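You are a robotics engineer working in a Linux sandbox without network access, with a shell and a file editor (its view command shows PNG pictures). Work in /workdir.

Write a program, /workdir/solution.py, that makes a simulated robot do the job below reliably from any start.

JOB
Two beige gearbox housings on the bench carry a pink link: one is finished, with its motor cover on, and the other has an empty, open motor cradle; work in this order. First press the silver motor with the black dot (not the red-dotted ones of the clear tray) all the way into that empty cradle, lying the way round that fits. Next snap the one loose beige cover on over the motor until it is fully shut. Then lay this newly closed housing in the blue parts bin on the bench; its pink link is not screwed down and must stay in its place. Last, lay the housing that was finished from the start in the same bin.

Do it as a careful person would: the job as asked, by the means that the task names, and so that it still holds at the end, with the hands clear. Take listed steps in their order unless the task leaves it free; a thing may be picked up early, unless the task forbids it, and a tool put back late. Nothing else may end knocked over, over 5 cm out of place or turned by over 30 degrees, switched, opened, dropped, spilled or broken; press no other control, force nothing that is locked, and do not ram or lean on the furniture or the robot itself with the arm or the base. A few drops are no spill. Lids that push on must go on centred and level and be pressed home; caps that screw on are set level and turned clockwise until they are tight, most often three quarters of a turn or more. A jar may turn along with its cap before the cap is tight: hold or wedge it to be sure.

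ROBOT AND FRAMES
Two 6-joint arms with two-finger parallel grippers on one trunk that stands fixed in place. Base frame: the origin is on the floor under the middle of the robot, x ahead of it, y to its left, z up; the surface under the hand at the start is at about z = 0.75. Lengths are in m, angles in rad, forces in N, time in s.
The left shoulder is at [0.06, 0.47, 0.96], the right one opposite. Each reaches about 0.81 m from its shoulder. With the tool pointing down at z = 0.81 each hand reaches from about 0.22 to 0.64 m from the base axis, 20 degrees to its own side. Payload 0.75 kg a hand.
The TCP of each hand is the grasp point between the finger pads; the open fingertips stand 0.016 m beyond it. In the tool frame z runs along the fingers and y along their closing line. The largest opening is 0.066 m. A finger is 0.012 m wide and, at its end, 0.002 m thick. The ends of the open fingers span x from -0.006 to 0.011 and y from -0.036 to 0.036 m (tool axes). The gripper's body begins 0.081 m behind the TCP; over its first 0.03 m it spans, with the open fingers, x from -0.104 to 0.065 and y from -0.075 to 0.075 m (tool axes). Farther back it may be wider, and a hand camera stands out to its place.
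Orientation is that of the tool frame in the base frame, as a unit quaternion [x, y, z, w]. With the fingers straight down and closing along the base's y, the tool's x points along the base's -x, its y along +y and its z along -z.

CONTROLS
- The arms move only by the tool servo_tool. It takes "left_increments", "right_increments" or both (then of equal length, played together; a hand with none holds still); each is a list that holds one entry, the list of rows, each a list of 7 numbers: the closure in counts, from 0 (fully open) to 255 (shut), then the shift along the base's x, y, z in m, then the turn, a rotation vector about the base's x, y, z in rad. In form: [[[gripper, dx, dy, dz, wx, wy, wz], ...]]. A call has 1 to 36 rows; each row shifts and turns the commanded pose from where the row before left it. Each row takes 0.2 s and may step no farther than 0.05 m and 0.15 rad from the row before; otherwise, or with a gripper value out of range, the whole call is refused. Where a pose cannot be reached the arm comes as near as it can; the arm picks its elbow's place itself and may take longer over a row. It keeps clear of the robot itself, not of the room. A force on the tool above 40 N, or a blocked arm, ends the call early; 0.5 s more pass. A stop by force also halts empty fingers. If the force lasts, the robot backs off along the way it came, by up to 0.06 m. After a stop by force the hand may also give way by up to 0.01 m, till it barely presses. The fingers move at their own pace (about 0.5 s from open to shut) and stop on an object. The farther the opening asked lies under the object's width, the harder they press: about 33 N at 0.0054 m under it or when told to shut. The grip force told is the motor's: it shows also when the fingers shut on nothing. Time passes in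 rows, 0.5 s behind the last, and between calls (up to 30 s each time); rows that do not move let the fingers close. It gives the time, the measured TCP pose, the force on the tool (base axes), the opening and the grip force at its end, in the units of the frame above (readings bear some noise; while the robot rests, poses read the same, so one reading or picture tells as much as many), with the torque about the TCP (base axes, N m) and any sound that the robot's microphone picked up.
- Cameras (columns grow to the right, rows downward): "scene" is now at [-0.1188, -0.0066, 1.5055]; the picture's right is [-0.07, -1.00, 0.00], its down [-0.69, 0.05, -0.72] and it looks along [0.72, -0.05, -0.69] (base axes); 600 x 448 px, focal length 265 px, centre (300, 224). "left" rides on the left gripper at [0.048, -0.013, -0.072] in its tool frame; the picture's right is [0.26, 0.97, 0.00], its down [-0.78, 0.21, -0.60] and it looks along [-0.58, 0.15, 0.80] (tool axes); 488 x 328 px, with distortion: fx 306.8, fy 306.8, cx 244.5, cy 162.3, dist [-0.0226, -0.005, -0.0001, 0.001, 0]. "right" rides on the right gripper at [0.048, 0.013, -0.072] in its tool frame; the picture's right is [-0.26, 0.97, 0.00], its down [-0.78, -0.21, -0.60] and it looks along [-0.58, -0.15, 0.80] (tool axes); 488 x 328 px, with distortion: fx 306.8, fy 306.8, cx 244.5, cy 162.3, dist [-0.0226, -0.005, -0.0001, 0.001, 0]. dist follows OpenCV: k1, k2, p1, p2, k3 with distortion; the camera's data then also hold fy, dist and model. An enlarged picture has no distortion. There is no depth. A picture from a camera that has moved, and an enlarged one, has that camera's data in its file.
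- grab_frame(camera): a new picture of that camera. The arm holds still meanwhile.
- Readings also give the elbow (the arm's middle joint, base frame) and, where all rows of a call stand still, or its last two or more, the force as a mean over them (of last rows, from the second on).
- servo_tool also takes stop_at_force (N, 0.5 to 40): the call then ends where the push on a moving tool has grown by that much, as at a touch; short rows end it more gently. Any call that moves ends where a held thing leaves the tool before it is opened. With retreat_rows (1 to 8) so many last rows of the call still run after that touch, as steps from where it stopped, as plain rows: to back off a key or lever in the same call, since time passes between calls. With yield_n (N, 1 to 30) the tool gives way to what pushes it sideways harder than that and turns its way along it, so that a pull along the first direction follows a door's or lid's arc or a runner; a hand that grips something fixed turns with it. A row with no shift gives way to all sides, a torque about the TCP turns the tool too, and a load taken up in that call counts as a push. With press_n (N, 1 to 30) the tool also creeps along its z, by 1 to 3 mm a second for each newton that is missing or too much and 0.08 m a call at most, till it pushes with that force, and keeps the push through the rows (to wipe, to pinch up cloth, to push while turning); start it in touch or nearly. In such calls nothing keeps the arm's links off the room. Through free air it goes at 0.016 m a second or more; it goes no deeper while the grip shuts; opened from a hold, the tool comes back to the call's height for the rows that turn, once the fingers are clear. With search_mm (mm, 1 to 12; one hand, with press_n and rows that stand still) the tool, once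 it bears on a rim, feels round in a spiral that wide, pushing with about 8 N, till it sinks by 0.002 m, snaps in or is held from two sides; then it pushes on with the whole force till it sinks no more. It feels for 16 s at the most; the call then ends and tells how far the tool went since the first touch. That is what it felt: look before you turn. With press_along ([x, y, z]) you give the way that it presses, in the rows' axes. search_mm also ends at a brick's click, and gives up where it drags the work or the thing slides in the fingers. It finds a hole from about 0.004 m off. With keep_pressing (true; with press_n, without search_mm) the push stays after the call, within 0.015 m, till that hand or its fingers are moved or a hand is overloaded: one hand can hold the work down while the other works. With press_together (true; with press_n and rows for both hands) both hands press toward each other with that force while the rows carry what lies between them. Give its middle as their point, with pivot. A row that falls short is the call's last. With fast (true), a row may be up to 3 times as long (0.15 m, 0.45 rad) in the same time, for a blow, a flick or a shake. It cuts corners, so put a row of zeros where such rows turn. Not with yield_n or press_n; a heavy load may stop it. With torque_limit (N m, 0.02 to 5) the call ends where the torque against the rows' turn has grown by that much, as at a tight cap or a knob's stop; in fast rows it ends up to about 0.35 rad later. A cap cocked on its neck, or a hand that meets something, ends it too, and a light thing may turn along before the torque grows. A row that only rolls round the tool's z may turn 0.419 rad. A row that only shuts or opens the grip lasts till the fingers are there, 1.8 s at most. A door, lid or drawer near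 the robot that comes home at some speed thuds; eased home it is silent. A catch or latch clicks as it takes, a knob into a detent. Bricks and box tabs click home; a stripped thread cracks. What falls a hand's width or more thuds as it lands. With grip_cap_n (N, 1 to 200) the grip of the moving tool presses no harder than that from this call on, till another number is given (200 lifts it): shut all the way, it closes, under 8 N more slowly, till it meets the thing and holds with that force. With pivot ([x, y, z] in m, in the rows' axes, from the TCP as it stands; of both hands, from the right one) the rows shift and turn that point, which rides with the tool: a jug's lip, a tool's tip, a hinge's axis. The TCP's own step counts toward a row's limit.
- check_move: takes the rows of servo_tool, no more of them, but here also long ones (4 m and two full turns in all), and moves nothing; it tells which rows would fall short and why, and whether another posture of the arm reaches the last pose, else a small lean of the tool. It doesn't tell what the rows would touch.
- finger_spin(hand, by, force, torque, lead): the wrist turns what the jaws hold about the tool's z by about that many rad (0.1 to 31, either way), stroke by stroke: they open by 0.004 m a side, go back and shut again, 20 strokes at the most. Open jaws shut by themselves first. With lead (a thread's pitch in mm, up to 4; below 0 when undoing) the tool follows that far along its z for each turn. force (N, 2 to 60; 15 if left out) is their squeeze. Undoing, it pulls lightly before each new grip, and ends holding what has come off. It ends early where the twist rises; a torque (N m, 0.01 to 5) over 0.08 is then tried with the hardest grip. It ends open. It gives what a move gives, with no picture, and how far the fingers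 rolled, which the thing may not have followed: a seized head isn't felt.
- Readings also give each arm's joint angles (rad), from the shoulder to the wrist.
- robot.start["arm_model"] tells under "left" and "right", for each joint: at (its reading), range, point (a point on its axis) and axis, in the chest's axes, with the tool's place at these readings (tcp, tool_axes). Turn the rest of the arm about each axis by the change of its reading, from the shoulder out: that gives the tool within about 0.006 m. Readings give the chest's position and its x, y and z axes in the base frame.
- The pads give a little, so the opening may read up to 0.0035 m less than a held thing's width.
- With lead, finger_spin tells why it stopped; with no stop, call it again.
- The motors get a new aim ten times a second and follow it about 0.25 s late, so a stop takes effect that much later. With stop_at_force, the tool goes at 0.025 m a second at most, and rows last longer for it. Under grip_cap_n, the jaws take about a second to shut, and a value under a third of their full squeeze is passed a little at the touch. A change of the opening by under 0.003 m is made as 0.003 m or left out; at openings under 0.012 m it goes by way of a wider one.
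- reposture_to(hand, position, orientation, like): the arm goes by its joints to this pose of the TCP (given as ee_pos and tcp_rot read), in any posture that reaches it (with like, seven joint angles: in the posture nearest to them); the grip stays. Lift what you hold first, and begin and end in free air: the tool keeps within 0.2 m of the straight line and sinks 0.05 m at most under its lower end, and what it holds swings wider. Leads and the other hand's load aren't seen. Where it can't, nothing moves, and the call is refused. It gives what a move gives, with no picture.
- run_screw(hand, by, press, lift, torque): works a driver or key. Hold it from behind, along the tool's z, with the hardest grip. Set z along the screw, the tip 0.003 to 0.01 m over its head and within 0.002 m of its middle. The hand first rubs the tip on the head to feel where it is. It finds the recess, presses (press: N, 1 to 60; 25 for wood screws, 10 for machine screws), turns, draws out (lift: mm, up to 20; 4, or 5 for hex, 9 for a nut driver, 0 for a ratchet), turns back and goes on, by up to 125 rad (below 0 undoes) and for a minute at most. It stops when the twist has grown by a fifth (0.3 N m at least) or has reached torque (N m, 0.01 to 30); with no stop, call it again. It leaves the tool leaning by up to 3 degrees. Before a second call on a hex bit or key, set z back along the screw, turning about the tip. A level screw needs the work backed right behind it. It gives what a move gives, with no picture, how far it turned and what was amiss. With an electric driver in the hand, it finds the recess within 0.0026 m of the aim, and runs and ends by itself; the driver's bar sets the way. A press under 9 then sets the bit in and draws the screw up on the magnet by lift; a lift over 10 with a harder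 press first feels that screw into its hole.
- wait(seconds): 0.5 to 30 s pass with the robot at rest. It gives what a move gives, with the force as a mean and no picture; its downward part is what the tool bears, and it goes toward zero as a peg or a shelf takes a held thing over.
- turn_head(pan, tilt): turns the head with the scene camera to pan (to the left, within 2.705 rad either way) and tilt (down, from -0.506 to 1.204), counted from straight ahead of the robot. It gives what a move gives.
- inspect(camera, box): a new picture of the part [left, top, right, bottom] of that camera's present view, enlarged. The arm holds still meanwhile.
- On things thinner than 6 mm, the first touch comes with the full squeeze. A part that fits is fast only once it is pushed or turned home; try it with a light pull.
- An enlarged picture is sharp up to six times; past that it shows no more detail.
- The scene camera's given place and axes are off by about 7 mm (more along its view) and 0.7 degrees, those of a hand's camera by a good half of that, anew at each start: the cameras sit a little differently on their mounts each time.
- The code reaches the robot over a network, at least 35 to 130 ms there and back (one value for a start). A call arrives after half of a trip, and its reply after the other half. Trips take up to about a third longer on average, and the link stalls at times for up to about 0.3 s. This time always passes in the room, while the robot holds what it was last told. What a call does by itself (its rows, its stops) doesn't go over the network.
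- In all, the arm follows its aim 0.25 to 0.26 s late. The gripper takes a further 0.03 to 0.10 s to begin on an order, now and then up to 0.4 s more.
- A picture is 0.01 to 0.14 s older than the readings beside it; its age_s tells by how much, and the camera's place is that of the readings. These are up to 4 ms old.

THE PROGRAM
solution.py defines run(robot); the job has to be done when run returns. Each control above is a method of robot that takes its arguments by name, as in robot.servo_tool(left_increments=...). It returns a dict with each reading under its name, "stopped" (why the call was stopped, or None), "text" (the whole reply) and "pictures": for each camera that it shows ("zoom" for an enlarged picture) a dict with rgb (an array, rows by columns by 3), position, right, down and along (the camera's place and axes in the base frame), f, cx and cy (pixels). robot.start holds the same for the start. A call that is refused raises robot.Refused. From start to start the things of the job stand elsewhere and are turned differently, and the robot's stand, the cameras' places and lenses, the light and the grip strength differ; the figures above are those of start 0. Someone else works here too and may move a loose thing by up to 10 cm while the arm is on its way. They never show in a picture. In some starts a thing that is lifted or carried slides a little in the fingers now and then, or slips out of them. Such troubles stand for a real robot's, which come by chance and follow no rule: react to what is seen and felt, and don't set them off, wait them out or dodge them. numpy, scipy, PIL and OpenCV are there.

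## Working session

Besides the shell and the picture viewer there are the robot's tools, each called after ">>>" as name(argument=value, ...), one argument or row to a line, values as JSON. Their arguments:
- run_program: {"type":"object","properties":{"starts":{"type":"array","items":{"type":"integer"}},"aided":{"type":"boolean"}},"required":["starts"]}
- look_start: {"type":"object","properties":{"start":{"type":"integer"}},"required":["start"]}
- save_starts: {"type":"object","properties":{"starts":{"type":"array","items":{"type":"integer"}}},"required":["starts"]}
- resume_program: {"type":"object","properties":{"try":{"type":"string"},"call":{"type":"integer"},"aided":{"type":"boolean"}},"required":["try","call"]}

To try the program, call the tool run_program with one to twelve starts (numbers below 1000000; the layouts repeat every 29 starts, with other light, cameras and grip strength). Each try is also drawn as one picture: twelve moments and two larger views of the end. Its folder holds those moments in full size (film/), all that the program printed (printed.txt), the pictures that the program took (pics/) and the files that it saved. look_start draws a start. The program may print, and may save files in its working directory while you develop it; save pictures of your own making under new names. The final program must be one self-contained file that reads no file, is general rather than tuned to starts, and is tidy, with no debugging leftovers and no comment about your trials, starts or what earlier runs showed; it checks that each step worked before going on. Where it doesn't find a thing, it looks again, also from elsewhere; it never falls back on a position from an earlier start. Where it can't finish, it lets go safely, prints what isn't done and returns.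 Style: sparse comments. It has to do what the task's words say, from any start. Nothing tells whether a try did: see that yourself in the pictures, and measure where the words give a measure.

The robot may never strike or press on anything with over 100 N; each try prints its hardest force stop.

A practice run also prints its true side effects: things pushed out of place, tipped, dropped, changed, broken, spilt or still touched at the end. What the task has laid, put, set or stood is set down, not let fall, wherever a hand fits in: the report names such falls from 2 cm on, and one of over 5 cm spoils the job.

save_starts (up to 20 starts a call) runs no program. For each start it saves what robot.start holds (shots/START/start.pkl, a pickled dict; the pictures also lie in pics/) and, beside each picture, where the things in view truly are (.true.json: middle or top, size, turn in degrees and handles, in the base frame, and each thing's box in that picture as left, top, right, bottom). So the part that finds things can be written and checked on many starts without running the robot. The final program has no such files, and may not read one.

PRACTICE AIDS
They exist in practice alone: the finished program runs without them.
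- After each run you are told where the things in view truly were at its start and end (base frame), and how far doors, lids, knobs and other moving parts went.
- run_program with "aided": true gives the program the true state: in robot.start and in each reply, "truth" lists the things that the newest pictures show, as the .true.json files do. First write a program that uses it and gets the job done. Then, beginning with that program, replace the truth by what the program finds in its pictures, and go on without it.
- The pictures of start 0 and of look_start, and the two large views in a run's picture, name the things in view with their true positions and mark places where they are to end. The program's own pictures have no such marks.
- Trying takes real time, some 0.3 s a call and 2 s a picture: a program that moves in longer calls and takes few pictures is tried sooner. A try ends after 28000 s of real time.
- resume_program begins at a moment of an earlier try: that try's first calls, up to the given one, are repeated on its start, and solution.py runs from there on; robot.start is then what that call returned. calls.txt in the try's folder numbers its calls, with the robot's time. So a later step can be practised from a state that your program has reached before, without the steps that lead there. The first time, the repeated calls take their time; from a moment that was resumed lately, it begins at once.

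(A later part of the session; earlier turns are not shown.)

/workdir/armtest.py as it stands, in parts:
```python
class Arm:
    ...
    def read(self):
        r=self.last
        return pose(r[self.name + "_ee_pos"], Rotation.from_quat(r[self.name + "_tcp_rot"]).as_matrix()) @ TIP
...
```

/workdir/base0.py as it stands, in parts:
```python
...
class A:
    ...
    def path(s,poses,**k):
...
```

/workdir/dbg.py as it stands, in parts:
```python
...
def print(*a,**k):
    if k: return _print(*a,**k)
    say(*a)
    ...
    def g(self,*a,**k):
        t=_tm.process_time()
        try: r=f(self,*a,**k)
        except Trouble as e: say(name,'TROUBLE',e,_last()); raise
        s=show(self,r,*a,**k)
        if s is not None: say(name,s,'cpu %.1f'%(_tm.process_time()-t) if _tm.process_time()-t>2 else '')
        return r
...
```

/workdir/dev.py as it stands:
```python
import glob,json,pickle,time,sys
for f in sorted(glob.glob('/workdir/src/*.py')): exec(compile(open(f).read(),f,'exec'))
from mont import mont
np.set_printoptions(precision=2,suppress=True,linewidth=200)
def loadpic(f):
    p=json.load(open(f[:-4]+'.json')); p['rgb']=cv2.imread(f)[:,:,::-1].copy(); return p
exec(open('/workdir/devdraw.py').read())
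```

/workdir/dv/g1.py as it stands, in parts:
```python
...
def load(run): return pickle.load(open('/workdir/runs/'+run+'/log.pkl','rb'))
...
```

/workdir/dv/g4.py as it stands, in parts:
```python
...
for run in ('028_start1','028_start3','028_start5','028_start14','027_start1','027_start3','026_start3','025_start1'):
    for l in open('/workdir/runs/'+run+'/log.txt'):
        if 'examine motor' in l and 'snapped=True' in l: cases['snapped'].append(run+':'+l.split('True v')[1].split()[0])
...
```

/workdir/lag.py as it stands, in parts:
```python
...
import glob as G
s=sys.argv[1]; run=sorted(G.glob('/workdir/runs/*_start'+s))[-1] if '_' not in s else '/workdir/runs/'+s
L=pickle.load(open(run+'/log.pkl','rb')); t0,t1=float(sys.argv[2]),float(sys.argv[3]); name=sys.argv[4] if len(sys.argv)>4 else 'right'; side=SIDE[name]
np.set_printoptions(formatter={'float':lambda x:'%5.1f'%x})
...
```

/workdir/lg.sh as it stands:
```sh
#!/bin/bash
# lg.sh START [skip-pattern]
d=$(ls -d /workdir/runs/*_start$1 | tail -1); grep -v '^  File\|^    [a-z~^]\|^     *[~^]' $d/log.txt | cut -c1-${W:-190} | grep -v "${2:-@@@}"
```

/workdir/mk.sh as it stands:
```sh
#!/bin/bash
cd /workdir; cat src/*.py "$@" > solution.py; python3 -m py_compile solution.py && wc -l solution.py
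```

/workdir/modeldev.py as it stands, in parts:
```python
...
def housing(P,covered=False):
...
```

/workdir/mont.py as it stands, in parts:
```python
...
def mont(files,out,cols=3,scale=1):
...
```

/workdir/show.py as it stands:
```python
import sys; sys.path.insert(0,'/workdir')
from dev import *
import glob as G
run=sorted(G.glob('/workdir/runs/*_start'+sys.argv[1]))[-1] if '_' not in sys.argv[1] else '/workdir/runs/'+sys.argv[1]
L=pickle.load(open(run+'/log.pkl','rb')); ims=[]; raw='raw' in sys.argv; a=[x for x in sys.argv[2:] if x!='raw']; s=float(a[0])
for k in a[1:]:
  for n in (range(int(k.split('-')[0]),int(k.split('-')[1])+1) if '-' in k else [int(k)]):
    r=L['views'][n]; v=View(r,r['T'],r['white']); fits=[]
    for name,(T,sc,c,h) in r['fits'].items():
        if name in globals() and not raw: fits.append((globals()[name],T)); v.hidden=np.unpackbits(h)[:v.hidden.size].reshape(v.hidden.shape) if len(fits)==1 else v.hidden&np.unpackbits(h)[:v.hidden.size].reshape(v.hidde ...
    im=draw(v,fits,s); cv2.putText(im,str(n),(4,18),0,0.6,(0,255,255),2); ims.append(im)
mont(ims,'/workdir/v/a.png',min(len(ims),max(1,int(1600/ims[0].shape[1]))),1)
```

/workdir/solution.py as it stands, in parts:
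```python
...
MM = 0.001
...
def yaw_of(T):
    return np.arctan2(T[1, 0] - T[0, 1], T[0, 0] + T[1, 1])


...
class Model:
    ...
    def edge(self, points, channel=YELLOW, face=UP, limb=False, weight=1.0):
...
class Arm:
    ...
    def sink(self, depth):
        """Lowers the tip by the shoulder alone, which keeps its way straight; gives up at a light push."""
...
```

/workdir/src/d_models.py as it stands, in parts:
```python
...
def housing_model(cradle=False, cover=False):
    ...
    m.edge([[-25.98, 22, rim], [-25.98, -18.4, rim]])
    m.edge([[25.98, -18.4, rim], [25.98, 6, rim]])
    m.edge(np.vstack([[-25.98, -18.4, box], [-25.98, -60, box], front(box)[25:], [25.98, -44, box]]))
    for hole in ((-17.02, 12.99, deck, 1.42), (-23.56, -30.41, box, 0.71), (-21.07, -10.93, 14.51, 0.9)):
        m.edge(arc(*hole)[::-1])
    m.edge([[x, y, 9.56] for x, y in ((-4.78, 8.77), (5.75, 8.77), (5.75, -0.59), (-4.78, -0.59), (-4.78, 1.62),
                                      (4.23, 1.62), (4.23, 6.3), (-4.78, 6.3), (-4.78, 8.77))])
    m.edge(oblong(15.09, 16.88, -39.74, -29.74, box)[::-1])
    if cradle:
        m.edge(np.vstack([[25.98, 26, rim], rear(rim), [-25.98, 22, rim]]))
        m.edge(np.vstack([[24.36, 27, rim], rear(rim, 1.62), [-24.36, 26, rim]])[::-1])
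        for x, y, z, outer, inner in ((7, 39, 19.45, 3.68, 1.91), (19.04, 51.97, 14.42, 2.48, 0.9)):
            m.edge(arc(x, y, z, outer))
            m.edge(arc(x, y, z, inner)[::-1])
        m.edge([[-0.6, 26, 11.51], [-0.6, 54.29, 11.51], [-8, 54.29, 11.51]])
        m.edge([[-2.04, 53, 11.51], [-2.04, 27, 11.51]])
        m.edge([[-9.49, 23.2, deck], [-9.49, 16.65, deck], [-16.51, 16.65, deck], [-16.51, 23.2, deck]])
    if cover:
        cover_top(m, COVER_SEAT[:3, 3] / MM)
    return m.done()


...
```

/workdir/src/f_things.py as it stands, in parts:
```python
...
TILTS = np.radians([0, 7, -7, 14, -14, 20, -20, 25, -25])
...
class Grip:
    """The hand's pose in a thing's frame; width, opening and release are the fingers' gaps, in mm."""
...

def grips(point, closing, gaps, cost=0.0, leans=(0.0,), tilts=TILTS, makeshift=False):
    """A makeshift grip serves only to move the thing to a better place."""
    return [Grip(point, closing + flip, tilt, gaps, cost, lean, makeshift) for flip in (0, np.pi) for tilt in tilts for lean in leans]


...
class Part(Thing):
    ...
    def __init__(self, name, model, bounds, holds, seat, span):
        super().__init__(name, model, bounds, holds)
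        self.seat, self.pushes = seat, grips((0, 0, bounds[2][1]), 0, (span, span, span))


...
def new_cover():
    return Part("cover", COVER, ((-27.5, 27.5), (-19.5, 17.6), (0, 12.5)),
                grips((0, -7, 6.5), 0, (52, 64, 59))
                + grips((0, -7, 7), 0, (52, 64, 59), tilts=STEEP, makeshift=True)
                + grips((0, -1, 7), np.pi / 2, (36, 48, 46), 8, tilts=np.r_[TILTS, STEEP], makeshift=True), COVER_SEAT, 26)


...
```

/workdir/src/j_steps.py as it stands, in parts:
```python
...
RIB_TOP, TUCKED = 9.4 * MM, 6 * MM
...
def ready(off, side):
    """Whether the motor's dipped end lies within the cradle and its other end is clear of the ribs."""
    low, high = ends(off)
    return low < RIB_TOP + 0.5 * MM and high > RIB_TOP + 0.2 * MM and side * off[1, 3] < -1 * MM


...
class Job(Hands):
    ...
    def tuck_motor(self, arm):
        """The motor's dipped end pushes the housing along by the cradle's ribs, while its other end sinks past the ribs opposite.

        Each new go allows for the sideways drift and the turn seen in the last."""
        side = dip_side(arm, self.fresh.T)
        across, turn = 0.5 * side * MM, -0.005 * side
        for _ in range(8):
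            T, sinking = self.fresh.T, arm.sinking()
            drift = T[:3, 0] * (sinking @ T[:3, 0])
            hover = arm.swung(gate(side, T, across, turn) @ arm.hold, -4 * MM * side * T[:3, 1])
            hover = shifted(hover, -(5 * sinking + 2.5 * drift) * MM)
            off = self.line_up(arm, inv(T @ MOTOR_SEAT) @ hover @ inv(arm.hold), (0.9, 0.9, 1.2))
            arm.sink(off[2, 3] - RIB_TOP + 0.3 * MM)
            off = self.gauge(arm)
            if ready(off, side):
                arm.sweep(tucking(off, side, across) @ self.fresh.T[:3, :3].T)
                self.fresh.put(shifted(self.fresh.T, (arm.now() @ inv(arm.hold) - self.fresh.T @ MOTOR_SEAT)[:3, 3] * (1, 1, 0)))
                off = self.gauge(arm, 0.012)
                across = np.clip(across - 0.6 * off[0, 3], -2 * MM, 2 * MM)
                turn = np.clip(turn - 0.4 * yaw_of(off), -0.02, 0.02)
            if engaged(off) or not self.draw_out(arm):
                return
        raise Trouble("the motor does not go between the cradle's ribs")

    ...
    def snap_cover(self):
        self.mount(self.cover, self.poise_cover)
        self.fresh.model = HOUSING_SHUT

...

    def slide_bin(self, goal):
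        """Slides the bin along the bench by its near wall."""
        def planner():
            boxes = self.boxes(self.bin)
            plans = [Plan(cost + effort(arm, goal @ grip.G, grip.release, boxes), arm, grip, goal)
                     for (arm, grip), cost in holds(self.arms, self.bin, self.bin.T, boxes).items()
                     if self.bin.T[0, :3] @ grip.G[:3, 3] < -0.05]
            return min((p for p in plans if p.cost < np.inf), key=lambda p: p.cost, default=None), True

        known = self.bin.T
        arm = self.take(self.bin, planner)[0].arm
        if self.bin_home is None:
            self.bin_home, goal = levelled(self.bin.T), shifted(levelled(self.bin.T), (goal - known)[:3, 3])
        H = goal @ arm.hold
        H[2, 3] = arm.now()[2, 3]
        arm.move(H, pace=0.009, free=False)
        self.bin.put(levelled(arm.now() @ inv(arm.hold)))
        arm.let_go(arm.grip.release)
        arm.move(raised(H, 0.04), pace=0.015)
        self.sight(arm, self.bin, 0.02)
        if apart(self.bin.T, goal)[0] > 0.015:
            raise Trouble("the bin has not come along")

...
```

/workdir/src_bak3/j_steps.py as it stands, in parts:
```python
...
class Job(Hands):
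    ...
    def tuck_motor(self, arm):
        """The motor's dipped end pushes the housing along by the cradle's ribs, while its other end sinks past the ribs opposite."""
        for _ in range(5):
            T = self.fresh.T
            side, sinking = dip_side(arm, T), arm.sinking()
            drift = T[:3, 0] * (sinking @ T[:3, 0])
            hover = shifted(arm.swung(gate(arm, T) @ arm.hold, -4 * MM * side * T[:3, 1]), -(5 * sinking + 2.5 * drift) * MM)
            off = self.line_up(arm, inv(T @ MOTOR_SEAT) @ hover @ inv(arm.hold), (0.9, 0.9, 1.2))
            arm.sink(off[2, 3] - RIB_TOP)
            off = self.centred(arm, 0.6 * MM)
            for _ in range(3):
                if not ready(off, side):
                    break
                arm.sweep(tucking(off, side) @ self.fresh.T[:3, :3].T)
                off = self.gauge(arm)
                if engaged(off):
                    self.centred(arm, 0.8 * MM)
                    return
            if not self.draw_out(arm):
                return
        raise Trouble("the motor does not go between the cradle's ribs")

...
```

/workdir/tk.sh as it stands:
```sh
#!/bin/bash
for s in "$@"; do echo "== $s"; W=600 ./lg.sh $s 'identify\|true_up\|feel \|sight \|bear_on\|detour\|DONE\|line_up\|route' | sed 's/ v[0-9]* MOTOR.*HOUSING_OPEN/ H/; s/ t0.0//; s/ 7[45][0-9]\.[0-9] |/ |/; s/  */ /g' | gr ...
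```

```bash
cd /workdir; ./tk.sh 66 14 5 3 | grep -v 'draw_out True\|lay \|take motor' | sed 's/ H 0.*//' | cut -c1-110 | awk '/===== (True|False)/{printf " %s",$3; next}{printf "\n%s",$0}'
```

```text
== 66
 98.6 ===== side 1.0 hand tilt 1.1 sinking [ 0.01 0.43 -1. ]
 115.9 gauge [-0.5 -2.3 9.1] [-7.7 2. 0.2] H(325.6 -220.4 | 129.3)
 121.2 gauge [-1.2 0.4 8.9] [-4. 3.8 0.7] H(319.6 -228.8 | 128.8) False
 136.3 gauge [ 1. -5. 8.9] [-9.1 2.2 -0.7] H(319.3 -228.9 | 129.1)
 141.8 gauge [-1.3 0.1 6.2] [-3.3 4.9 0.2] H(310.4 -237.7 | 128.4) True
 157.0 gauge [ 1.5 -1.5 7.6] [-7.3 1.6 -0.1] H(310.1 -237.8 | 128.3) False
 168.9 gauge [ 1.9 -4.3 9.5] [-7.3 -0.3 0.1] H(310.5 -237.8 | 128.2)
 174.4 gauge [0.3 0.4 6.4] [-2.5 0.4 0.5] H(301.9 -245.4 | 127.9) True
 186.6 gauge [ 1.2 -3.7 8.4] [-7.4 -0.4 -0.9] H(303.6 -244.7 | 128.4)
 191.8 gauge [1.8 0.6 7.4] [-3.1 0. -1.2] H(296.6 -252.8 | 128.8) False
 203.2 gauge [ 0.4 -4. 9.4] [-7.7 -0.7 -0.5] H(296.4 -252.7 | 128.7)
 208.5 gauge [-1.3 0.4 7.8] [-3.5 0.5 0.1] H(290.1 -259.6 | 128.0) False
 222.7 gauge [ 0. -1.9 8.7] [-7.4 -0. -0.1] H(289.7 -260.0 | 127.9)
 227.6 gauge [1.8 0.6 7.7] [-3.9 -0. -0.6] H(283.3 -266.6 | 128.3) False
 239.0 gauge [-0.5 -2.9 8.4] [-7.4 -0.1 -0.4] H(282.6 -267.0 | 128.5)
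 244.0 gauge [-0.8 0.3 7.4] [-4.1 0.5 0. ] H(276.7 -273.1 | 128.0) False
== 14
 22.8 the housing with the loose link is not where it was
 126.8 ===== side -1.0 hand tilt 7.6 sinking [-0.23 -0.22 -1. ]
 141.6 gauge [0.4 3.2 8.9] [8.5 0.9 0.2] H(298.9 -65.5 | 18.7)
 147.1 gauge [0.8 0.5 6.4] [ 4.8 0.8 -1.2] H(302.5 -77.9 | 20.0) True
 161.3 gauge [-0.7 3. 8.6] [8.8 0.7 1.1] H(302.7 -77.5 | 20.0)
 166.3 gauge [0.1 0.6 5. ] [ 4.9 0.9 -0.4] H(306.3 -90.0 | 21.2) True
 182.4 gauge [-1.6 2.8 7.7] [8.4 0.9 1. ] H(306.0 -90.0 | 21.1) False
 197.8 gauge [-0.7 4.7 9. ] [8.7 0.6 1.1] H(306.0 -90.0 | 20.9)
 203.4 gauge [0.3 0.5 6.8] [ 4.8 0.5 -1.1] H(310.7 -99.6 | 23.2) True
 216.7 gauge [0.1 4.2 9.3] [9. 0.8 0.7] H(310.2 -100.3 | 23.3)
 222.4 gauge [0.1 0.4 6.7] [ 4.8 0.8 -1.1] H(314.9 -111.0 | 25.3) True
 237.4 gauge [-1. 3. 9.5] [8.5 0.9 0.7] H(314.6 -111.5 | 25.1)
 242.9 gauge [0.3 0.4 5. ] [ 4.8 0.8 -0.3] H(319.0 -122.3 | 26.5) True
 257.3 gauge [-1.6 4.7 9.5] [8.8 0.8 1. ] H(318.5 -122.8 | 26.3)
 263.0 gauge [0.2 0.4 5. ] [ 4.8 0.8 -0.3] H(323.2 -132.2 | 28.1) True
 265.9 leave 0.0229 
 267.3 examine motor right [-0.1 0.3 0.6] [-0.2 0.1 -0. ] snapped=False v62 HOUSING_OPEN 0.97/242 MOTOR 0.93/2
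== 5
 79.7 take TROUBLE the motor is not where it was v19 MOTOR 0.02/280
 79.7 the motor is not where it was
 120.7 ===== side 1.0 hand tilt 1.8 sinking [ 0.38 0.01 -1. ]
 134.0 gauge [-0. -4.7 9.1] [-9. -1. -0.2] H(267.9 -177.7 | -132.2)
 139.5 gauge [-1.2 -0.1 6.3] [-5.2 -0.4 0.2] H(275.7 -183.7 | -132.1) True
 155.0 gauge [ 1.9 -4.1 7.7] [-8.9 -1.5 -0.5] H(275.1 -183.4 | -132.5) False
 169.9 gauge [ 1.4 -4.6 8.3] [-8.9 -1.1 -0.3] H(275.0 -183.8 | -132.7)
 174.9 gauge [-0.1 -0.2 6.1] [-4.6 -0.4 0.7] H(284.6 -191.1 | -133.3) True
 189.7 gauge [ 0.8 -4. 9.3] [-9.2 -1.1 -1. ] H(284.2 -191.1 | -133.0)
 194.9 gauge [-1. -0.2 6.2] [-4.8 -0.8 0.6] H(292.7 -197.9 | -134.3) True
 210.8 gauge [ 0.2 -4.3 7.8] [-9.1 -0.7 -1.2] H(292.4 -197.7 | -133.8)
 215.8 gauge [ 0.3 -0.1 6. ] [-4.8 -0.6 0.5] H(301.1 -205.0 | -135.7) True
 226.9 gauge [ 1.7 -3.9 9.3] [-8.9 -0.6 -1.4] H(300.9 -204.6 | -135.5)
 232.1 gauge [1.8 0.3 7.6] [-4.7 0.4 -1.3] H(310.2 -209.7 | -135.2) False
 247.2 gauge [ 0.2 -4.4 8.4] [-9.5 -0.8 -1.1] H(310.3 -209.8 | -135.1)
 252.4 gauge [-1.4 -0. 6.8] [-5. -0.6 0.3] H(320.6 -217.9 | -136.0) True
 255.2 leave 0.0228 
 256.4 examine motor right [0.1 0.2 0.5] [ 0.3 -0.4 -0.6] snapped=False v62 HOUSING_OPEN 0.97/306 MOTOR 0.88/2
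== 3
 133.7 ===== side -1.0 hand tilt 1.9 sinking [-0.15 -0.27 -1. ]
 149.0 gauge [-0.6 2.2 7.7] [8.3 0.8 0.1] H(344.8 -167.9 | -10.7) False
 163.0 gauge [0.1 3.7 7.9] [8.8 0.5 0.4] H(344.8 -167.9 | -10.8)
 167.9 gauge [0.5 0.4 5.9] [ 4.8 0.6 -0.6] H(342.6 -181.2 | -10.0) True
 181.5 gauge [-0.9 2.5 9.4] [8.5 0.5 0.5] H(342.7 -179.8 | -10.4)
 186.6 gauge [0.6 0.4 5.5] [ 5.2 0.6 -0.5] H(341.1 -192.4 | -9.6) True
 199.3 gauge [-1.4 2.6 9.8] [8.5 0.6 0.6] H(340.8 -192.3 | -9.6)
 204.4 gauge [0.1 0.3 5.8] [ 5.2 0.5 -0.5] H(339.2 -205.3 | -8.4) True
 219.9 gauge [-1.5 2.2 8.6] [8.3 0.6 1.1] H(338.6 -204.9 | -8.4)
 224.8 gauge [0.8 0.3 6.1] [ 5.5 0.3 -0.7] H(337.8 -216.2 | -6.5) True
 240.6 gauge [-0.5 4. 8.2] [8.5 1. 1.4] H(337.3 -216.0 | -6.8)
 245.5 gauge [0.7 0.1 7.7] [ 4.9 0.9 -1.4] H(336.8 -227.5 | -4.2) False
 269.0 gauge [-0.4 3.7 9.6] [ 8.1 -1.4 0.1] H(336.5 -228.2 | -3.9)
 274.3 gauge [0.5 0.4 4.9] [ 4.8 -1.2 -0.2] H(335.1 -241.1 | -3.3) True
 277.0 leave 0.0228 
 278.4 examine motor right [-0.2 0.1 0.5] [0.1 0.1 0.2] snapped=False v60 HOUSING_OPEN 0.97/235 MOTOR 0.90/280
```

```bash
cd /workdir; python3 show.py 033_start64 0.8 51 60 61 63 64; cp v/a.png v/b.png; python3 show.py 033_start62 0.8 39 48 50;  python3 -c "
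import cv2,numpy as np
a=cv2.imread('/workdir/v/a.png');b=cv2.imread('/workdir/v/b.png');w=max(a.shape[1],b.shape[1])
cv2.imwrite('/workdir/v/a.png',np.vstack([np.pad(x,((0,0),(0,w-x.shape[1]),(0,0))) for x in (b,a)]))"
```

```text
(no output)
```

View /workdir/v/a.png

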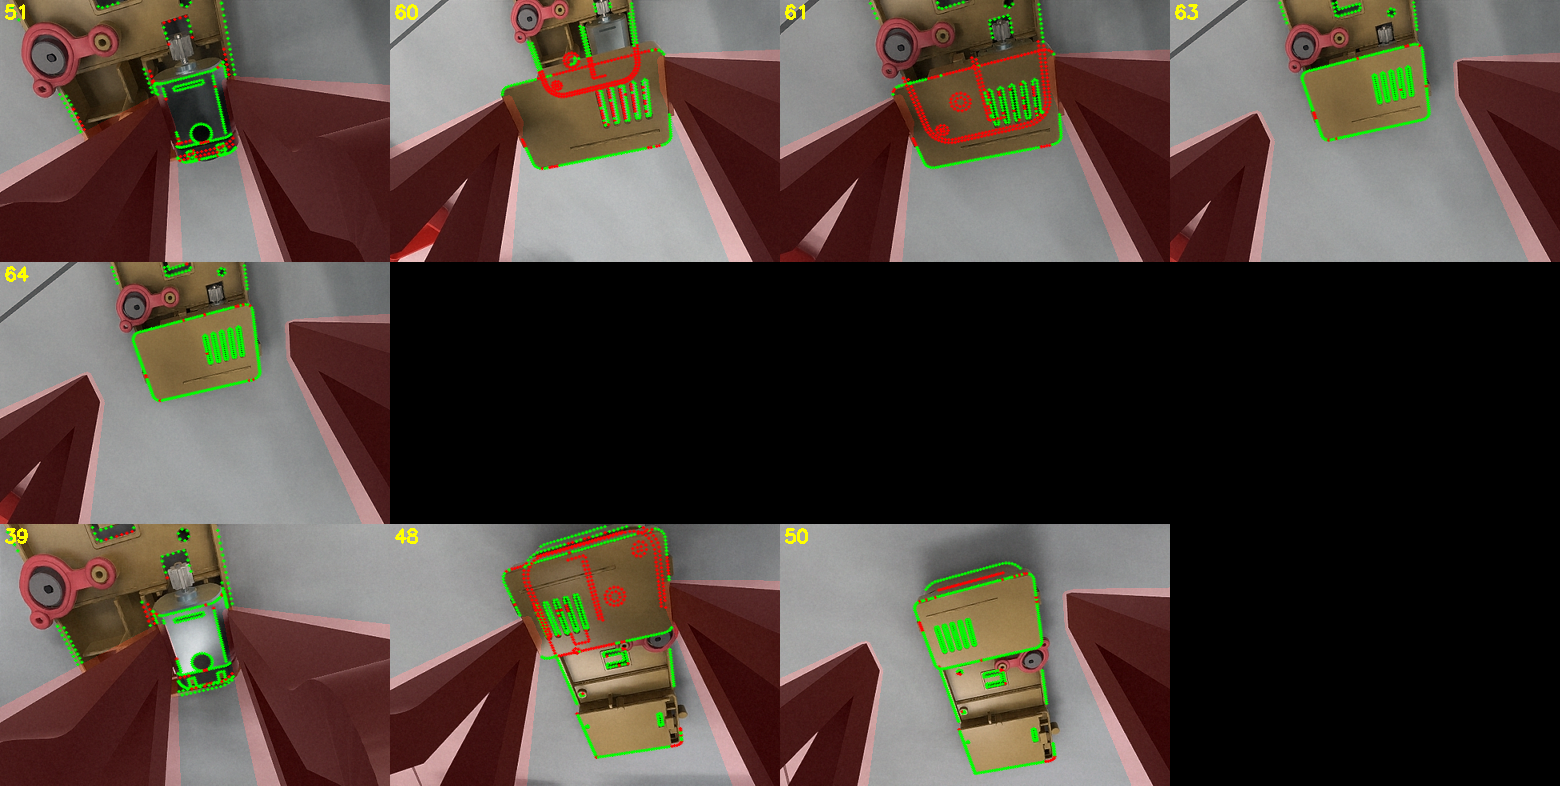

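```bash
cd /workdir; python3 - <<'E'
p='src/j_steps.py'; s=open(p).read()
s=s.replace('high > RIB_TOP + 0.2 * MM and','high > RIB_TOP - 0.3 * MM and')
s=s.replace('arm.sink(off[2, 3] - RIB_TOP + 0.3 * MM)','arm.sink(off[2, 3] - RIB_TOP)')
s=s.replace('across - 0.6 * off[0, 3], -2 * MM, 2 * MM','across - 0.3 * off[0, 3], -2 * MM, 2 * MM')
s=s.replace('turn - 0.4 * yaw_of(off)','turn - 0.3 * yaw_of(off)')
s=s.replace('across, turn = 0.5 * side * MM, -0.005 * side','across, turn = (0.8 * MM, -0.008) if side > 0 else (-0.7 * MM, 0.012)')
open(p,'w').write(s)
p='src/f_things.py'; s=open(p).read()
s=s.replace('''def grips(point, closing, gaps, cost=0.0, leans=(0.0,), tilts=TILTS, makeshift=False):
    """A makeshift grip serves only to move the thing to a better place."""
    return [Grip(point, closing + flip, tilt, gaps, cost, lean, makeshift) for flip in (0, np.pi) for tilt in tilts for lean in leans]
''','''def grips(point, closing, gaps, cost=0.0, leans=(0.0,), tilts=TILTS, makeshift=False, poor_view=0.0):
    """A makeshift grip only moves the thing to a better place. poor_view: the cost of having the camera on the thing's +y side."""
    return [Grip(point, closing + flip, tilt, gaps, cost + extra, lean, makeshift)
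            for flip, extra in ((0, poor_view), (np.pi, 0)) for tilt in tilts for lean in leans]
''')
s=s.replace('0, (span, span, span))','0, (span, span, span), poor_view=1.5)')
s=s.replace('''                grips((0, -7, 6.5), 0, (52, 64, 59))
''','''                grips((0, -7, 6.5), 0, (52, 64, 59), poor_view=3)
''')
open(p,'w').write(s)
p='src/d_models.py'; s=open(p).read()
l='''        m.edge([[-9.49, 23.2, deck], [-9.49, 16.65, deck], [-16.51, 16.65, deck], [-16.51, 23.2, deck]])
'''
s=s.replace(l,'').replace('''    if cradle:
''',l[4:]+'''    if cradle:
''')
open(p,'w').write(s)
E
cat > sm.py <<'E'
import sys,re,glob,os
from dev import *
ims=[]
for s in sys.argv[1:]:
    run=sorted(glob.glob('/workdir/runs/*_start'+s))[-1]; out=[]; prev=None; tk=[]
    if not os.path.exists(run+'/log.txt'): print('==',s,open(run+'/printed.txt').read()); continue
    for l in open(run+'/log.txt'):
        l=re.sub(r' +',' ',l.strip()).replace('[ ','[').replace('the housing with the loose link','FRESH'); w=l.split(' ')
        if len(w)<2 or not re.match(r'[\d.]+$',w[0]):
            if re.match(r'\w*(Error|Exception)',l) or 'solution.py' in l: out.append('   '+l[:150])
            continue
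        k=w[1]; t=w[0].split('.')[0]
        if 'TROUBLE' in l:
            if prev is None or prev!=w[0]: out.append(f'\n  {t} {l[len(w[0])+1:][:150]}\n   ')
            prev=w[0]
        elif k=='take': out.append(f'{t}:T-{w[2][:3]}')
        elif k=='lay': out.append(f'L{w[2][0]}')
        elif k=='gauge' and 'MOTOR' in l:
            m=re.findall(r'-?\d+\.\d*',l[len(w[0]):])
            if float(m[2])<11 and abs(float(m[1]))<1.8: out.append('g(%s %s %s y%s)'%(m[0],m[1],m[2],m[5]))
        elif k=='draw_out': out.append('out' if w[2]=='True' else 'STUCK')
        elif k=='examine':
            m=re.findall(r'-?\d+\.\d*',l[len(w[0]):]); c=re.findall(r'HOUSING_\w+ ([\d.]+/\d+)',l)
            out.append('ex-%s(%s %s %s p%s %s)'%(w[2][0],m[0],m[1],m[2],m[3],c[0] if c else ''))
        elif k=='!!' and 'heard' in l: out.append('<'+re.findall(r'heard: ([^\']*)',l)[0]+'>')
        elif k=='slide_bin': out.append('slide')
        elif k=='Not': out.append('\n  '+l[:100])
    print('==',s,t,'s:',' '.join(out))
    L=pickle.load(open(run+'/log.pkl','rb'))
    vs=[v for v in L['views'] if 'HOUSING_SHUT' in v['fits'] and v['fits']['HOUSING_SHUT'][0][2,3]>0.7525 and v['fits']['HOUSING_SHUT'][0][2,3]<0.757 and v['T'][2,3]<1.2]
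    for v in [x for x in (vs[:1]+vs[-1:])]:
        im=np.ascontiguousarray(cv2.resize(v['rgb'],(340,228))[:,:,::-1]); cv2.putText(im,'%s v%d'%(s,v['n']),(4,18),0,0.6,(0,255,255),2); ims.append(im)
if ims: mont(ims,'/workdir/v/a.png',4,1)
E
./mk.sh dbg.py; python3 sm.py 60 62 64
```

```text
1880 solution.py
== 60 483 s: 97:T-mot Ll 136:T-mot g(-0.7 -0.1 5.5 y0.4) ex-m(-0.1 0.1 0.4 p0. 0.94/268) <snap> ex-m(-0.1 -0.3 -1.3 p-0.2 0.90/296) 194:T-cov Ll 246:T-cov ex-c(0. -0.9 -0.5 p-1. 0.93/147) <snap> ex-c(0. -0.2 -0.6 p-1.1 0.96/161) 298:T-blu slide 331:T-hou Lr 373:T-hou Ll 419:T-fin Ll 468:T-blu slide
== 62 632 s: 
  93 sight TROUBLE the motor is not where it was v19 MOTOR 0.27/115
    122:T-mot Ll 170:T-mot g(-1.4 0.2 6.6 y0.1) ex-m(0.1 0.4 0.6 p0. 0.96/212) <snap> ex-m(-0. 0.2 -0.6 p-0.1 0.93/256) 271:T-cov Ll 325:T-cov ex-c(0.5 -0.3 -0.5 p-0.3 0.95/202) <snap> ex-c(0. -0.3 -0.7 p-0.6 0.94/209) 399:T-hou Lr 434:T-blu slide 477:T-hou Lr 527:T-fin 
  530 stow_finished TROUBLE the left arm stopped: stopped in row 6 (left hand): the held thing left the tool; the commanded pose is now the measured one v72
    560:T-fin Ll 616:T-blu slide
== 64 487 s: 
  95 sight TROUBLE the motor is not where it was v36 MOTOR 0.01/192
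    126:T-mot Lr 157:T-mot g(1. 0.6 5.8 y-1.2) ex-m(-0.2 0.2 0.5 p-0.3 0.95/234) <snap> ex-m(-0.1 0.2 -0.8 p-0.2 0.96/236) 220:T-cov Ll 267:T-cov ex-c(0. -0.5 -0.6 p0.2 1.00/41) <snap> ex-c(0.2 -0.1 -0.6 p-0.1 1.00/35) 336:T-blu slide 372:T-hou Lr 428:T-fin Ll 472:T-blu slide
```

View /workdir/v/a.png

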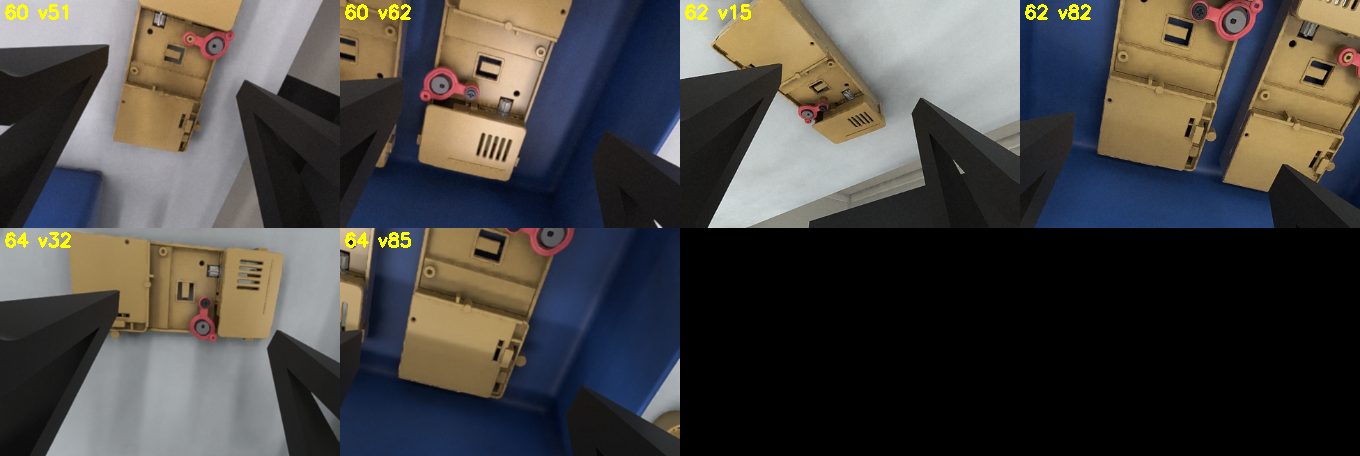

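```bash
cd /workdir; python3 - <<'E'
s=open('sm.py').read()
a=s.index("    vs=[v for v in L"); b=s.index("        im=np.asc")
s=s[:a]+'''    ns=re.findall(r' lay \\w+ \\([\\d. -]+ 754.0 .*\\n.* sight \\w+ housing.* v(\\d+)',open(run+'/log.txt').read())
    for v in [L['views'][int(n)] for n in ns[:1]+[-1]]:
'''+s[b:]
open('sm.py','w').write(s)
E
grep -A1 ' lay ' runs/033_start60/log.txt | tail -5
```

```text
 396.9 lay left (385.9 79.4 754.0 | -178.2 t0.0) 
 396.9 sight left housing  (386.5 79.1 754.3 | -178.1 t0.4) v55 HOUSING_SHUT 0.95/211 
--
 448.4 lay left (454.9 90.0 754.0 | -177.9 t0.0) 
 448.4 sight left finished (454.3 89.5 754.0 | -178.2 t0.1) v62 HOUSING_SHUT 0.91/313 
```

>>> run_program(
  starts=[58,59,67,68,69,70],
)

```text
start 58: the program ran to its end; ended at 501 s after 344 calls; force stops 0; side effects: none; picture: runs/035_start58/film.png
truly, at the start (base frame, m): black-dotted motor middle [0.434, -0.024, 0.757], turned -151.0 degrees; motor cradle of the housing with a loose link top [0.306, -0.169, 0.752], turned 120.0 degrees; housing with a loose link middle [0.33, -0.137, 0.761], turned 120.0 degrees; pin bin top [0.619, 0.084, 0.754], turned -8.0 degrees; closed motor housing middle [0.34, 0.121, 0.761], turned 122.0 degrees; washer-head screw middle [0.325, 0.115, 0.766], turned 122.0 degrees; motor cover middle [0.306, 0.096, 0.767], turned 122.0 degrees; crank link middle [0.319, 0.123, 0.767], turned 122.0 degrees; toy motor middle [0.318, 0.088, 0.759], turned 122.0 degrees; motor cover middle [0.47, 0.1, 0.756], turned 90.0 degrees; reject dish middle [0.59, -0.165, 0.762], turned 90.0 degrees; pin bin middle [0.619, 0.084, 0.787], turned -8.0 degrees; bare housing middle [0.611, 0.246, 0.761], turned 81.0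 degrees; marker pen middle [0.66, -0.17, 0.759], turned 102.0 degrees
truly, at the end (base frame, m): black-dotted motor middle [0.582, 0.111, 0.763], turned 81.0 degrees; housing with a loose link middle [0.62, 0.12, 0.765], turned 81.0 degrees; pin bin top [0.617, 0.083, 0.754], turned -9.0 degrees; closed motor housing middle [0.611, 0.045, 0.765], turned -99.0 degrees; bare housing middle [0.609, 0.497, 0.761], turned 94.0 degrees; bare housing middle [0.614, 0.565, 0.761], turned 87.0 degrees; parts scale middle [0.645, -0.37, 0.759], turned 90.0 degrees; ink pad middle [0.625, -0.625, 0.758], turned 90.0 degrees; screw tray middle [0.665, 0.375, 0.758], turned 93.0 degrees; rubber stamp middle [0.7, -0.52, 0.789], turned -180.0 degrees; bare housing middle [0.611, 0.246, 0.761], turned 81.0 degrees; reject dish middle [0.59, -0.165, 0.762], turned 90.0 degrees

start 59: the program ran to its end; ended at 462 s after 284 calls; force stops 0; side effects: none; picture: runs/035_start59/film.png
truly, at the start (base frame, m): black-dotted motor middle [0.249, -0.078, 0.757], turned 157.0 degrees; motor cradle of the housing with a loose link top [0.349, -0.103, 0.752], turned 1.0 degrees; housing with a loose link middle [0.366, -0.139, 0.761], turned 1.0 degrees; pin bin top [0.52, -0.01, 0.754], turned 90.0 degrees; closed motor housing middle [0.316, 0.22, 0.761], turned -80.0 degrees; crank link middle [0.335, 0.209, 0.767], turned -80.0 degrees; washer-head screw middle [0.332, 0.219, 0.766], turned -80.0 degrees; motor cover middle [0.37, 0.1, 0.756], turned 90.0 degrees; motor cover middle [0.357, 0.23, 0.767], turned -80.0 degrees; toy motor middle [0.349, 0.242, 0.759], turned -80.0 degrees; crank link middle [0.379, -0.122, 0.767], turned 1.0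 degrees; bare housing middle [0.511, 0.246, 0.761], turned 81.0 degrees; pin bin middle [0.52, -0.01, 0.787], turned 90.0 degrees; reject dish middle [0.49, -0.165, 0.762], turned 90.0 degrees; marker pen middle [0.56, -0.17, 0.759], turned 102.0 degrees; screw tray middle [0.565, 0.375, 0.758], turned 93.0 degrees
truly, at the end (base frame, m): black-dotted motor middle [0.496, -0.047, 0.763], turned -180.0 degrees; motor cradle of the housing with a loose link top [0.496, -0.047, 0.756], turned -180.0 degrees; housing with a loose link middle [0.481, -0.011, 0.765], turned -180.0 degrees; pin bin top [0.517, -0.008, 0.754], turned 90.0 degrees; closed motor housing middle [0.558, -0.008, 0.765], turned 1.0 degrees; bare housing middle [0.509, 0.498, 0.761], turned 94.0 degrees; bare housing middle [0.514, 0.565, 0.761], turned 87.0 degrees; parts scale middle [0.545, -0.37, 0.759], turned 90.0 degrees; screw tray middle [0.565, 0.375, 0.758], turned 93.0 degrees; ink pad middle [0.525, -0.625, 0.758], turned 90.0 degrees; bare housing middle [0.511, 0.246, 0.761], turned 81.0 degrees; rubber stamp middle [0.6, -0.52, 0.789], turned -180.0 degrees; reject dish middle [0.49, -0.165, 0.762], turned 90.0 degrees; parts scale tare button middle [0.631, -0.315, 0.769], slid to -0.0 (shut 0.0, open 0.002); screwdriver power supply middle [0.53, 0.79, 0.78], turned 90.0 degrees; grease tin middle [0.68, 0.57, 0.76], turned 90.0 degrees
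truly, parts that move: parts scale tare button slides from 0 (shut) to 2 (open) mm: -0 at the start, -0 to -0 on the way, -0 at the end

start 67: the program ran to its end; ended at 478 s after 330 calls; force stops 0; side effects: none; picture: runs/035_start67/film.png
truly, at the start (base frame, m): black-dotted motor middle [0.449, 0.001, 0.757], turned 86.0 degrees; motor cradle of the housing with a loose link top [0.282, -0.059, 0.752], turned -160.0 degrees; housing with a loose link middle [0.255, -0.031, 0.761], turned -160.0 degrees; pin bin top [0.572, 0.073, 0.754], turned 174.0 degrees; closed motor housing middle [0.409, 0.352, 0.761], turned 136.0 degrees; motor cover middle [0.382, 0.32, 0.767], turned 136.0 degrees; washer-head screw middle [0.396, 0.343, 0.766], turned 136.0 degrees; crank link middle [0.388, 0.35, 0.767], turned 136.0 degrees; toy motor middle [0.396, 0.315, 0.759], turned 136.0 degrees; bare housing middle [0.561, 0.296, 0.761], turned 81.0 degrees; reject dish middle [0.54, -0.115, 0.762], turned 90.0 degrees; motor cover middle [0.42, 0.15, 0.756], turned 90.0 degrees; screw tray middle [0.615, 0.425, 0.758], turned 93.0 degrees; pin bin middle [0.572, 0.073, 0.787], turned 174.0 degrees; marker pen middle [0.61, -0.12, 0.759], turned 102.0 degrees; bare housing middle [0.559, 0.547, 0.761], turned 94.0 degrees
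truly, at the end (base frame, m): black-dotted motor middle [0.537, 0.094, 0.763], turned 84.0 degrees; motor cradle of the housing with a loose link top [0.537, 0.094, 0.756], turned 84.0 degrees; housing with a loose link middle [0.574, 0.105, 0.765], turned 84.0 degrees; pin bin top [0.573, 0.07, 0.754], turned 174.0 degrees; closed motor housing middle [0.569, 0.033, 0.765], turned -96.0 degrees; bare housing middle [0.559, 0.547, 0.761], turned 94.0 degrees; bare housing middle [0.564, 0.615, 0.761], turned 87.0 degrees; ink pad middle [0.575, -0.575, 0.758], turned 90.0 degrees; bare housing middle [0.561, 0.296, 0.761], turned 81.0 degrees; screw tray middle [0.615, 0.425, 0.758], turned 93.0 degrees; parts scale middle [0.595, -0.32, 0.759], turned 90.0 degrees; rubber stamp middle [0.65, -0.47, 0.789], turned -180.0 degrees

start 68: the program ran to its end; ended at 537 s after 375 calls; force stops 0; side effects: none; picture: runs/035_start68/film.png
truly, at the start (base frame, m): black-dotted motor middle [0.284, -0.031, 0.757], turned -57.0 degrees; motor cradle of the housing with a loose link top [0.237, -0.163, 0.752], turned 174.0 degrees; housing with a loose link middle [0.225, -0.126, 0.761], turned 174.0 degrees; pin bin top [0.52, -0.01, 0.754], turned 90.0 degrees; closed motor housing middle [0.31, 0.316, 0.761], turned -145.0 degrees; motor cover middle [0.37, 0.1, 0.756], turned 90.0 degrees; motor cover middle [0.336, 0.283, 0.767], turned -145.0 degrees; crank link middle [0.309, 0.294, 0.767], turned -145.0 degrees; washer-head screw middle [0.317, 0.301, 0.766], turned -145.0 degrees; toy motor middle [0.344, 0.295, 0.759], turned -145.0 degrees; bare housing middle [0.511, 0.246, 0.761], turned 81.0 degrees; reject dish middle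 [0.49, -0.165, 0.762], turned 90.0 degrees; pin bin middle [0.52, -0.01, 0.787], turned 90.0 degrees; marker pen middle [0.56, -0.17, 0.759], turned 102.0 degrees
truly, at the end (base frame, m): black-dotted motor middle [0.499, -0.047, 0.763], turned 179.0 degrees; motor cradle of the housing with a loose link top [0.499, -0.047, 0.756], turned 180.0 degrees; housing with a loose link middle [0.483, -0.011, 0.765], turned 180.0 degrees; pin bin top [0.52, -0.007, 0.754], turned 90.0 degrees; closed motor housing middle [0.561, -0.007, 0.765], turned 1.0 degrees; bare housing middle [0.509, 0.497, 0.761], turned 94.0 degrees; bare housing middle [0.514, 0.565, 0.761], turned 87.0 degrees; parts scale middle [0.545, -0.37, 0.759], turned 90.0 degrees; screw tray middle [0.565, 0.375, 0.758], turned 93.0 degrees; rubber stamp middle [0.6, -0.52, 0.789], turned -180.0 degrees; ink pad middle [0.525, -0.625, 0.758], turned 90.0 degrees; bare housing middle [0.511, 0.246, 0.761], turned 81.0 degrees; parts scale tare button middle [0.631, -0.315, 0.769], slid to -0.0 (shut 0.0, open 0.002); reject dish middle [0.49, -0.165, 0.762], turned 90.0 degrees; screwdriver power supply middle [0.53, 0.79, 0.78], turned 90.0 degrees; grease tin middle [0.68, 0.57, 0.76], turned 90.0 degrees
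truly, parts that move: parts scale tare button slides from 0 (shut) to 2 (open) mm: -0 at the start, -0 to -0 on the way, -0 at the end

start 69: the program ran to its end; ended at 640 s after 330 calls; force stops 0; side effects: link was pushed out of place; picture: runs/035_start69/film.png
truly, at the start (base frame, m): black-dotted motor middle [0.433, -0.057, 0.757], turned 68.0 degrees; motor cradle of the housing with a loose link top [0.394, -0.274, 0.752], turned 173.0 degrees; housing with a loose link middle [0.383, -0.237, 0.761], turned 173.0 degrees; pin bin top [0.571, 0.067, 0.754], turned 176.0 degrees; closed motor housing middle [0.288, 0.271, 0.761], turned -126.0 degrees; crank link middle [0.368, -0.251, 0.767], turned 173.0 degrees; crank link middle [0.294, 0.251, 0.767], turned -126.0 degrees; motor cover middle [0.324, 0.249, 0.767], turned -126.0 degrees; washer-head screw middle [0.299, 0.26, 0.766], turned -126.0 degrees; motor cover middle [0.42, 0.1, 0.756], turned 90.0 degrees; toy motor middle [0.327, 0.263, 0.759], turned -126.0 degrees; reject dish middle [0.54, -0.165, 0.762], turned 90.0 degrees; marker pen middle [0.61, -0.17, 0.759], turned 102.0 degrees; pin bin middle [0.571, 0.067, 0.787], turned 176.0 degrees; bare housing middle [0.561, 0.246, 0.761], turned 81.0 degrees; parts scale middle [0.595, -0.37, 0.759], turned 90.0 degrees
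truly, at the end (base frame, m): black-dotted motor middle [0.486, -0.496, 0.76], turned 30.0 degrees; motor cradle of the housing with a loose link top [0.282, -0.142, 0.768], turned -150.0 degrees; housing with a loose link middle [0.287, -0.181, 0.76], turned -150.0 degrees; pin bin top [0.571, 0.067, 0.754], turned 176.0 degrees; closed motor housing middle [0.288, 0.271, 0.761], turned -126.0 degrees; washer-head screw middle [0.299, 0.26, 0.766], turned -126.0 degrees; toy motor middle [0.327, 0.263, 0.759], turned -126.0 degrees; motor cover middle [0.324, 0.249, 0.767], turned -126.0 degrees; crank link middle [0.294, 0.251, 0.767], turned -126.0 degrees; bare housing middle [0.559, 0.497, 0.761], turned 94.0 degrees; bare housing middle [0.564, 0.565, 0.761], turned 87.0 degrees; parts scale middle [0.595, -0.37, 0.759], turned 90.0 degrees; ink pad middle [0.575, -0.625, 0.758], turned 90.0 degrees; screw tray middle [0.615, 0.375, 0.758], turned 93.0 degrees; rubber stamp middle [0.65, -0.52, 0.789], turned -180.0 degrees; bare housing middle [0.561, 0.246, 0.761], turned 81.0 degrees
truly, parts that move: parts scale tare button slides from 0 (shut) to 2 (open) mm: -0 at the start, -0 to -0 on the way, -0 at the end

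start 70: the program ran to its end; ended at 927 s after 548 calls; force stops 0; side effects: none; picture: runs/035_start70/film.png
truly, at the start (base frame, m): black-dotted motor middle [0.282, 0.095, 0.757], turned 47.0 degrees; motor cradle of the housing with a loose link top [0.26, -0.067, 0.752], turned 44.0 degrees; housing with a loose link middle [0.296, -0.083, 0.761], turned 44.0 degrees; pin bin top [0.526, 0.079, 0.754], turned -10.0 degrees; closed motor housing middle [0.239, 0.301, 0.761], turned -161.0 degrees; reject dish middle [0.49, -0.115, 0.762], turned 90.0 degrees; motor cover middle [0.37, 0.15, 0.756], turned 90.0 degrees; pin bin middle [0.526, 0.079, 0.787], turned -10.0 degrees; motor cover middle [0.255, 0.263, 0.767], turned -161.0 degrees; marker pen middle [0.56, -0.12, 0.759], turned 102.0 degrees; bare housing middle [0.511, 0.296, 0.761], turned 81.0 degrees; screw tray middle [0.565, 0.425, 0.758], turned 93.0 degrees; toy motor middle [0.675, -0.069, 0.772], turned 92.0 degrees; toy motor middle [0.675, -0.094, 0.772], turned 91.0 degrees; parts scale middle [0.545, -0.32, 0.759], turned 90.0 degrees; toy motor middle [0.676, -0.119, 0.772], turned 92.0 degrees
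truly, at the end (base frame, m): black-dotted motor middle [0.268, -0.055, 0.765], turned 35.0 degrees; motor cradle of the housing with a loose link top [0.267, -0.055, 0.752], turned 42.0 degrees; housing with a loose link middle [0.303, -0.072, 0.761], turned 42.0 degrees; pin bin top [0.526, 0.079, 0.754], turned -10.0 degrees; closed motor housing middle [0.239, 0.301, 0.761], turned -161.0 degrees; crank link middle [0.231, 0.281, 0.767], turned -161.0 degrees; motor cover middle [0.255, 0.263, 0.767], turned -161.0 degrees; bare housing middle [0.509, 0.547, 0.761], turned 94.0 degrees; bare housing middle [0.514, 0.615, 0.761], turned 87.0 degrees; ink pad middle [0.525, -0.575, 0.758], turned 90.0 degrees; screw tray middle [0.565, 0.425, 0.758], turned 93.0 degrees; bare housing middle [0.511, 0.296, 0.761], turned 81.0 degrees; parts scale middle [0.545, -0.32, 0.759], turned 90.0 degrees; rubber stamp middle [0.6, -0.47, 0.789], turned -180.0 degrees; motor cover middle [0.37, 0.15, 0.756], turned 90.0 degrees; parts scale tare button middle [0.631, -0.265, 0.769], slid to -0.0 (shut 0.0, open 0.002)
truly, parts that move: parts scale tare button slides from 0 (shut) to 2 (open) mm: -0 at the start, -0 to -0 on the way, -0 at the end
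```

```bash
cd /workdir; python3 sm.py 58 59 67 68 69 70
```

```text
== 58 501 s: 105:T-mot g(0.5 -0.3 5.8 y1.1) out g(-0.6 0.3 6.7 y0.5) ex-m(0. 0.1 0.4 p0.2 0.95/316) <snap> ex-m(0. -0.1 -1.2 p-0.2 0.93/327) 194:T-cov Ll 231:T-cov ex-c(-0.2 -0.6 -0.3 p0.3 1.00/65) <snap> ex-c(-0. -0.1 -0.3 p0.2 1.00/66) 308:T-blu slide 350:T-hou Lr 394:T-hou Ll 429:T-fin Ll 485:T-blu slide
== 59 461 s: 89:T-mot g(-1.4 0.1 6.1 y0.8) ex-m(-0.1 0.3 0.5 p0. 0.99/248) <snap> ex-m(0. 0.3 -0.7 p0.2 0.96/264) 169:T-cov Ll 218:T-cov ex-c(-0. -0.5 -0.8 p0.6 0.93/70) <snap> ex-c(0.1 -0. -0.6 p0.5 0.94/70) 279:T-hou Lr 308:T-blu slide 340:T-hou Lr 390:T-fin Ll 445:T-blu slide
== 67 478 s: 102:T-mot g(0.8 0.4 5.7 y0.2) ex-m(-0.1 0.1 0.7 p0.3 0.95/216) <snap> ex-m(-0. 0.2 -0.6 p0.4 0.96/241) 171:T-cov ex-c(-0.2 -0.4 -1.1 p0.1 1.00/94) <snap> ex-c(-0.2 0.3 -1. p0.3 1.00/90) 309:T-blu slide 354:T-hou Ll 404:T-fin Ll 461:T-blu slide
== 68 537 s: 117:T-hou Lr 159:T-mot g(0. -0.2 6.6 y-0.5) ex-m(-0.1 -0. 1.3 p0.1 0.97/208) <snap> ex-m(-0. 0.1 -0.1 p0.3 0.96/251) 242:T-cov Ll 288:T-cov ex-c(0.6 0.1 -0.4 p0.4 1.00/65) <snap> ex-c(0. -0.2 -0.2 p0.5 0.98/59) 355:T-blu slide 376:T-hou Lr 467:T-fin Ll 523:T-blu slide
== 69 639 s: 87:T-mot g(0.8 -0.5 5.4 y0.7) 
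  117 sight TROUBLE FRESH is not where it was v26 HOUSING_OPEN 0.20/153
    
  187 sight TROUBLE FRESH is not where it was v46 HOUSING_OPEN 0.17/58
    <thud, thud> 
  261 sight TROUBLE FRESH is not where it was v67 HOUSING_OPEN 0.00/242
    
  335 sight TROUBLE FRESH is not where it was v88 HOUSING_OPEN 0.00/235
    
  409 sight TROUBLE FRESH is not where it was v109 HOUSING_OPEN 0.00/241
    
  483 sight TROUBLE FRESH is not where it was v130 HOUSING_OPEN 0.00/239
    
  557 sight TROUBLE FRESH is not where it was v151 HOUSING_OPEN 0.00/234
    
  632 sight TROUBLE FRESH is not where it was v172 HOUSING_OPEN 0.00/235
    
  639.5 Not done: press the motor into the cradle; snap the cover on; lay the newly closed housing in 
== 70 927 s: 
  25 sight TROUBLE FRESH is not where it was v12 HOUSING_OPEN 0.54/416
    110:T-mot out out g(0.5 0.3 5.7 y0.2) 
  191 examine TROUBLE the motor is not on the housing v41 HOUSING_OPEN 0.85/314 MOTOR 0.32/301
    
  294 examine TROUBLE the motor is not on the housing v82 HOUSING_OPEN 0.89/297 MOTOR 0.40/284
    
  400 examine TROUBLE the motor is not on the housing v125 HOUSING_OPEN 0.88/284 MOTOR 0.41/278
    
  502 examine TROUBLE the motor is not on the housing v167 HOUSING_OPEN 0.89/295 MOTOR 0.40/299
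    
  603 examine TROUBLE the motor is not on the housing v208 HOUSING_OPEN 0.90/299 MOTOR 0.44/298
    
  706 examine TROUBLE the motor is not on the housing v249 HOUSING_OPEN 0.89/293 MOTOR 0.43/295
    
  816 examine TROUBLE the motor is not on the housing v291 HOUSING_OPEN 0.89/298 MOTOR 0.43/299
    
  922 examine TROUBLE the motor is not on the housing v332 HOUSING_OPEN 0.90/294 MOTOR 0.44/282
    
  927.3 Not done: press the motor into the cradle; snap the cover on; lay the newly closed housing in 
```

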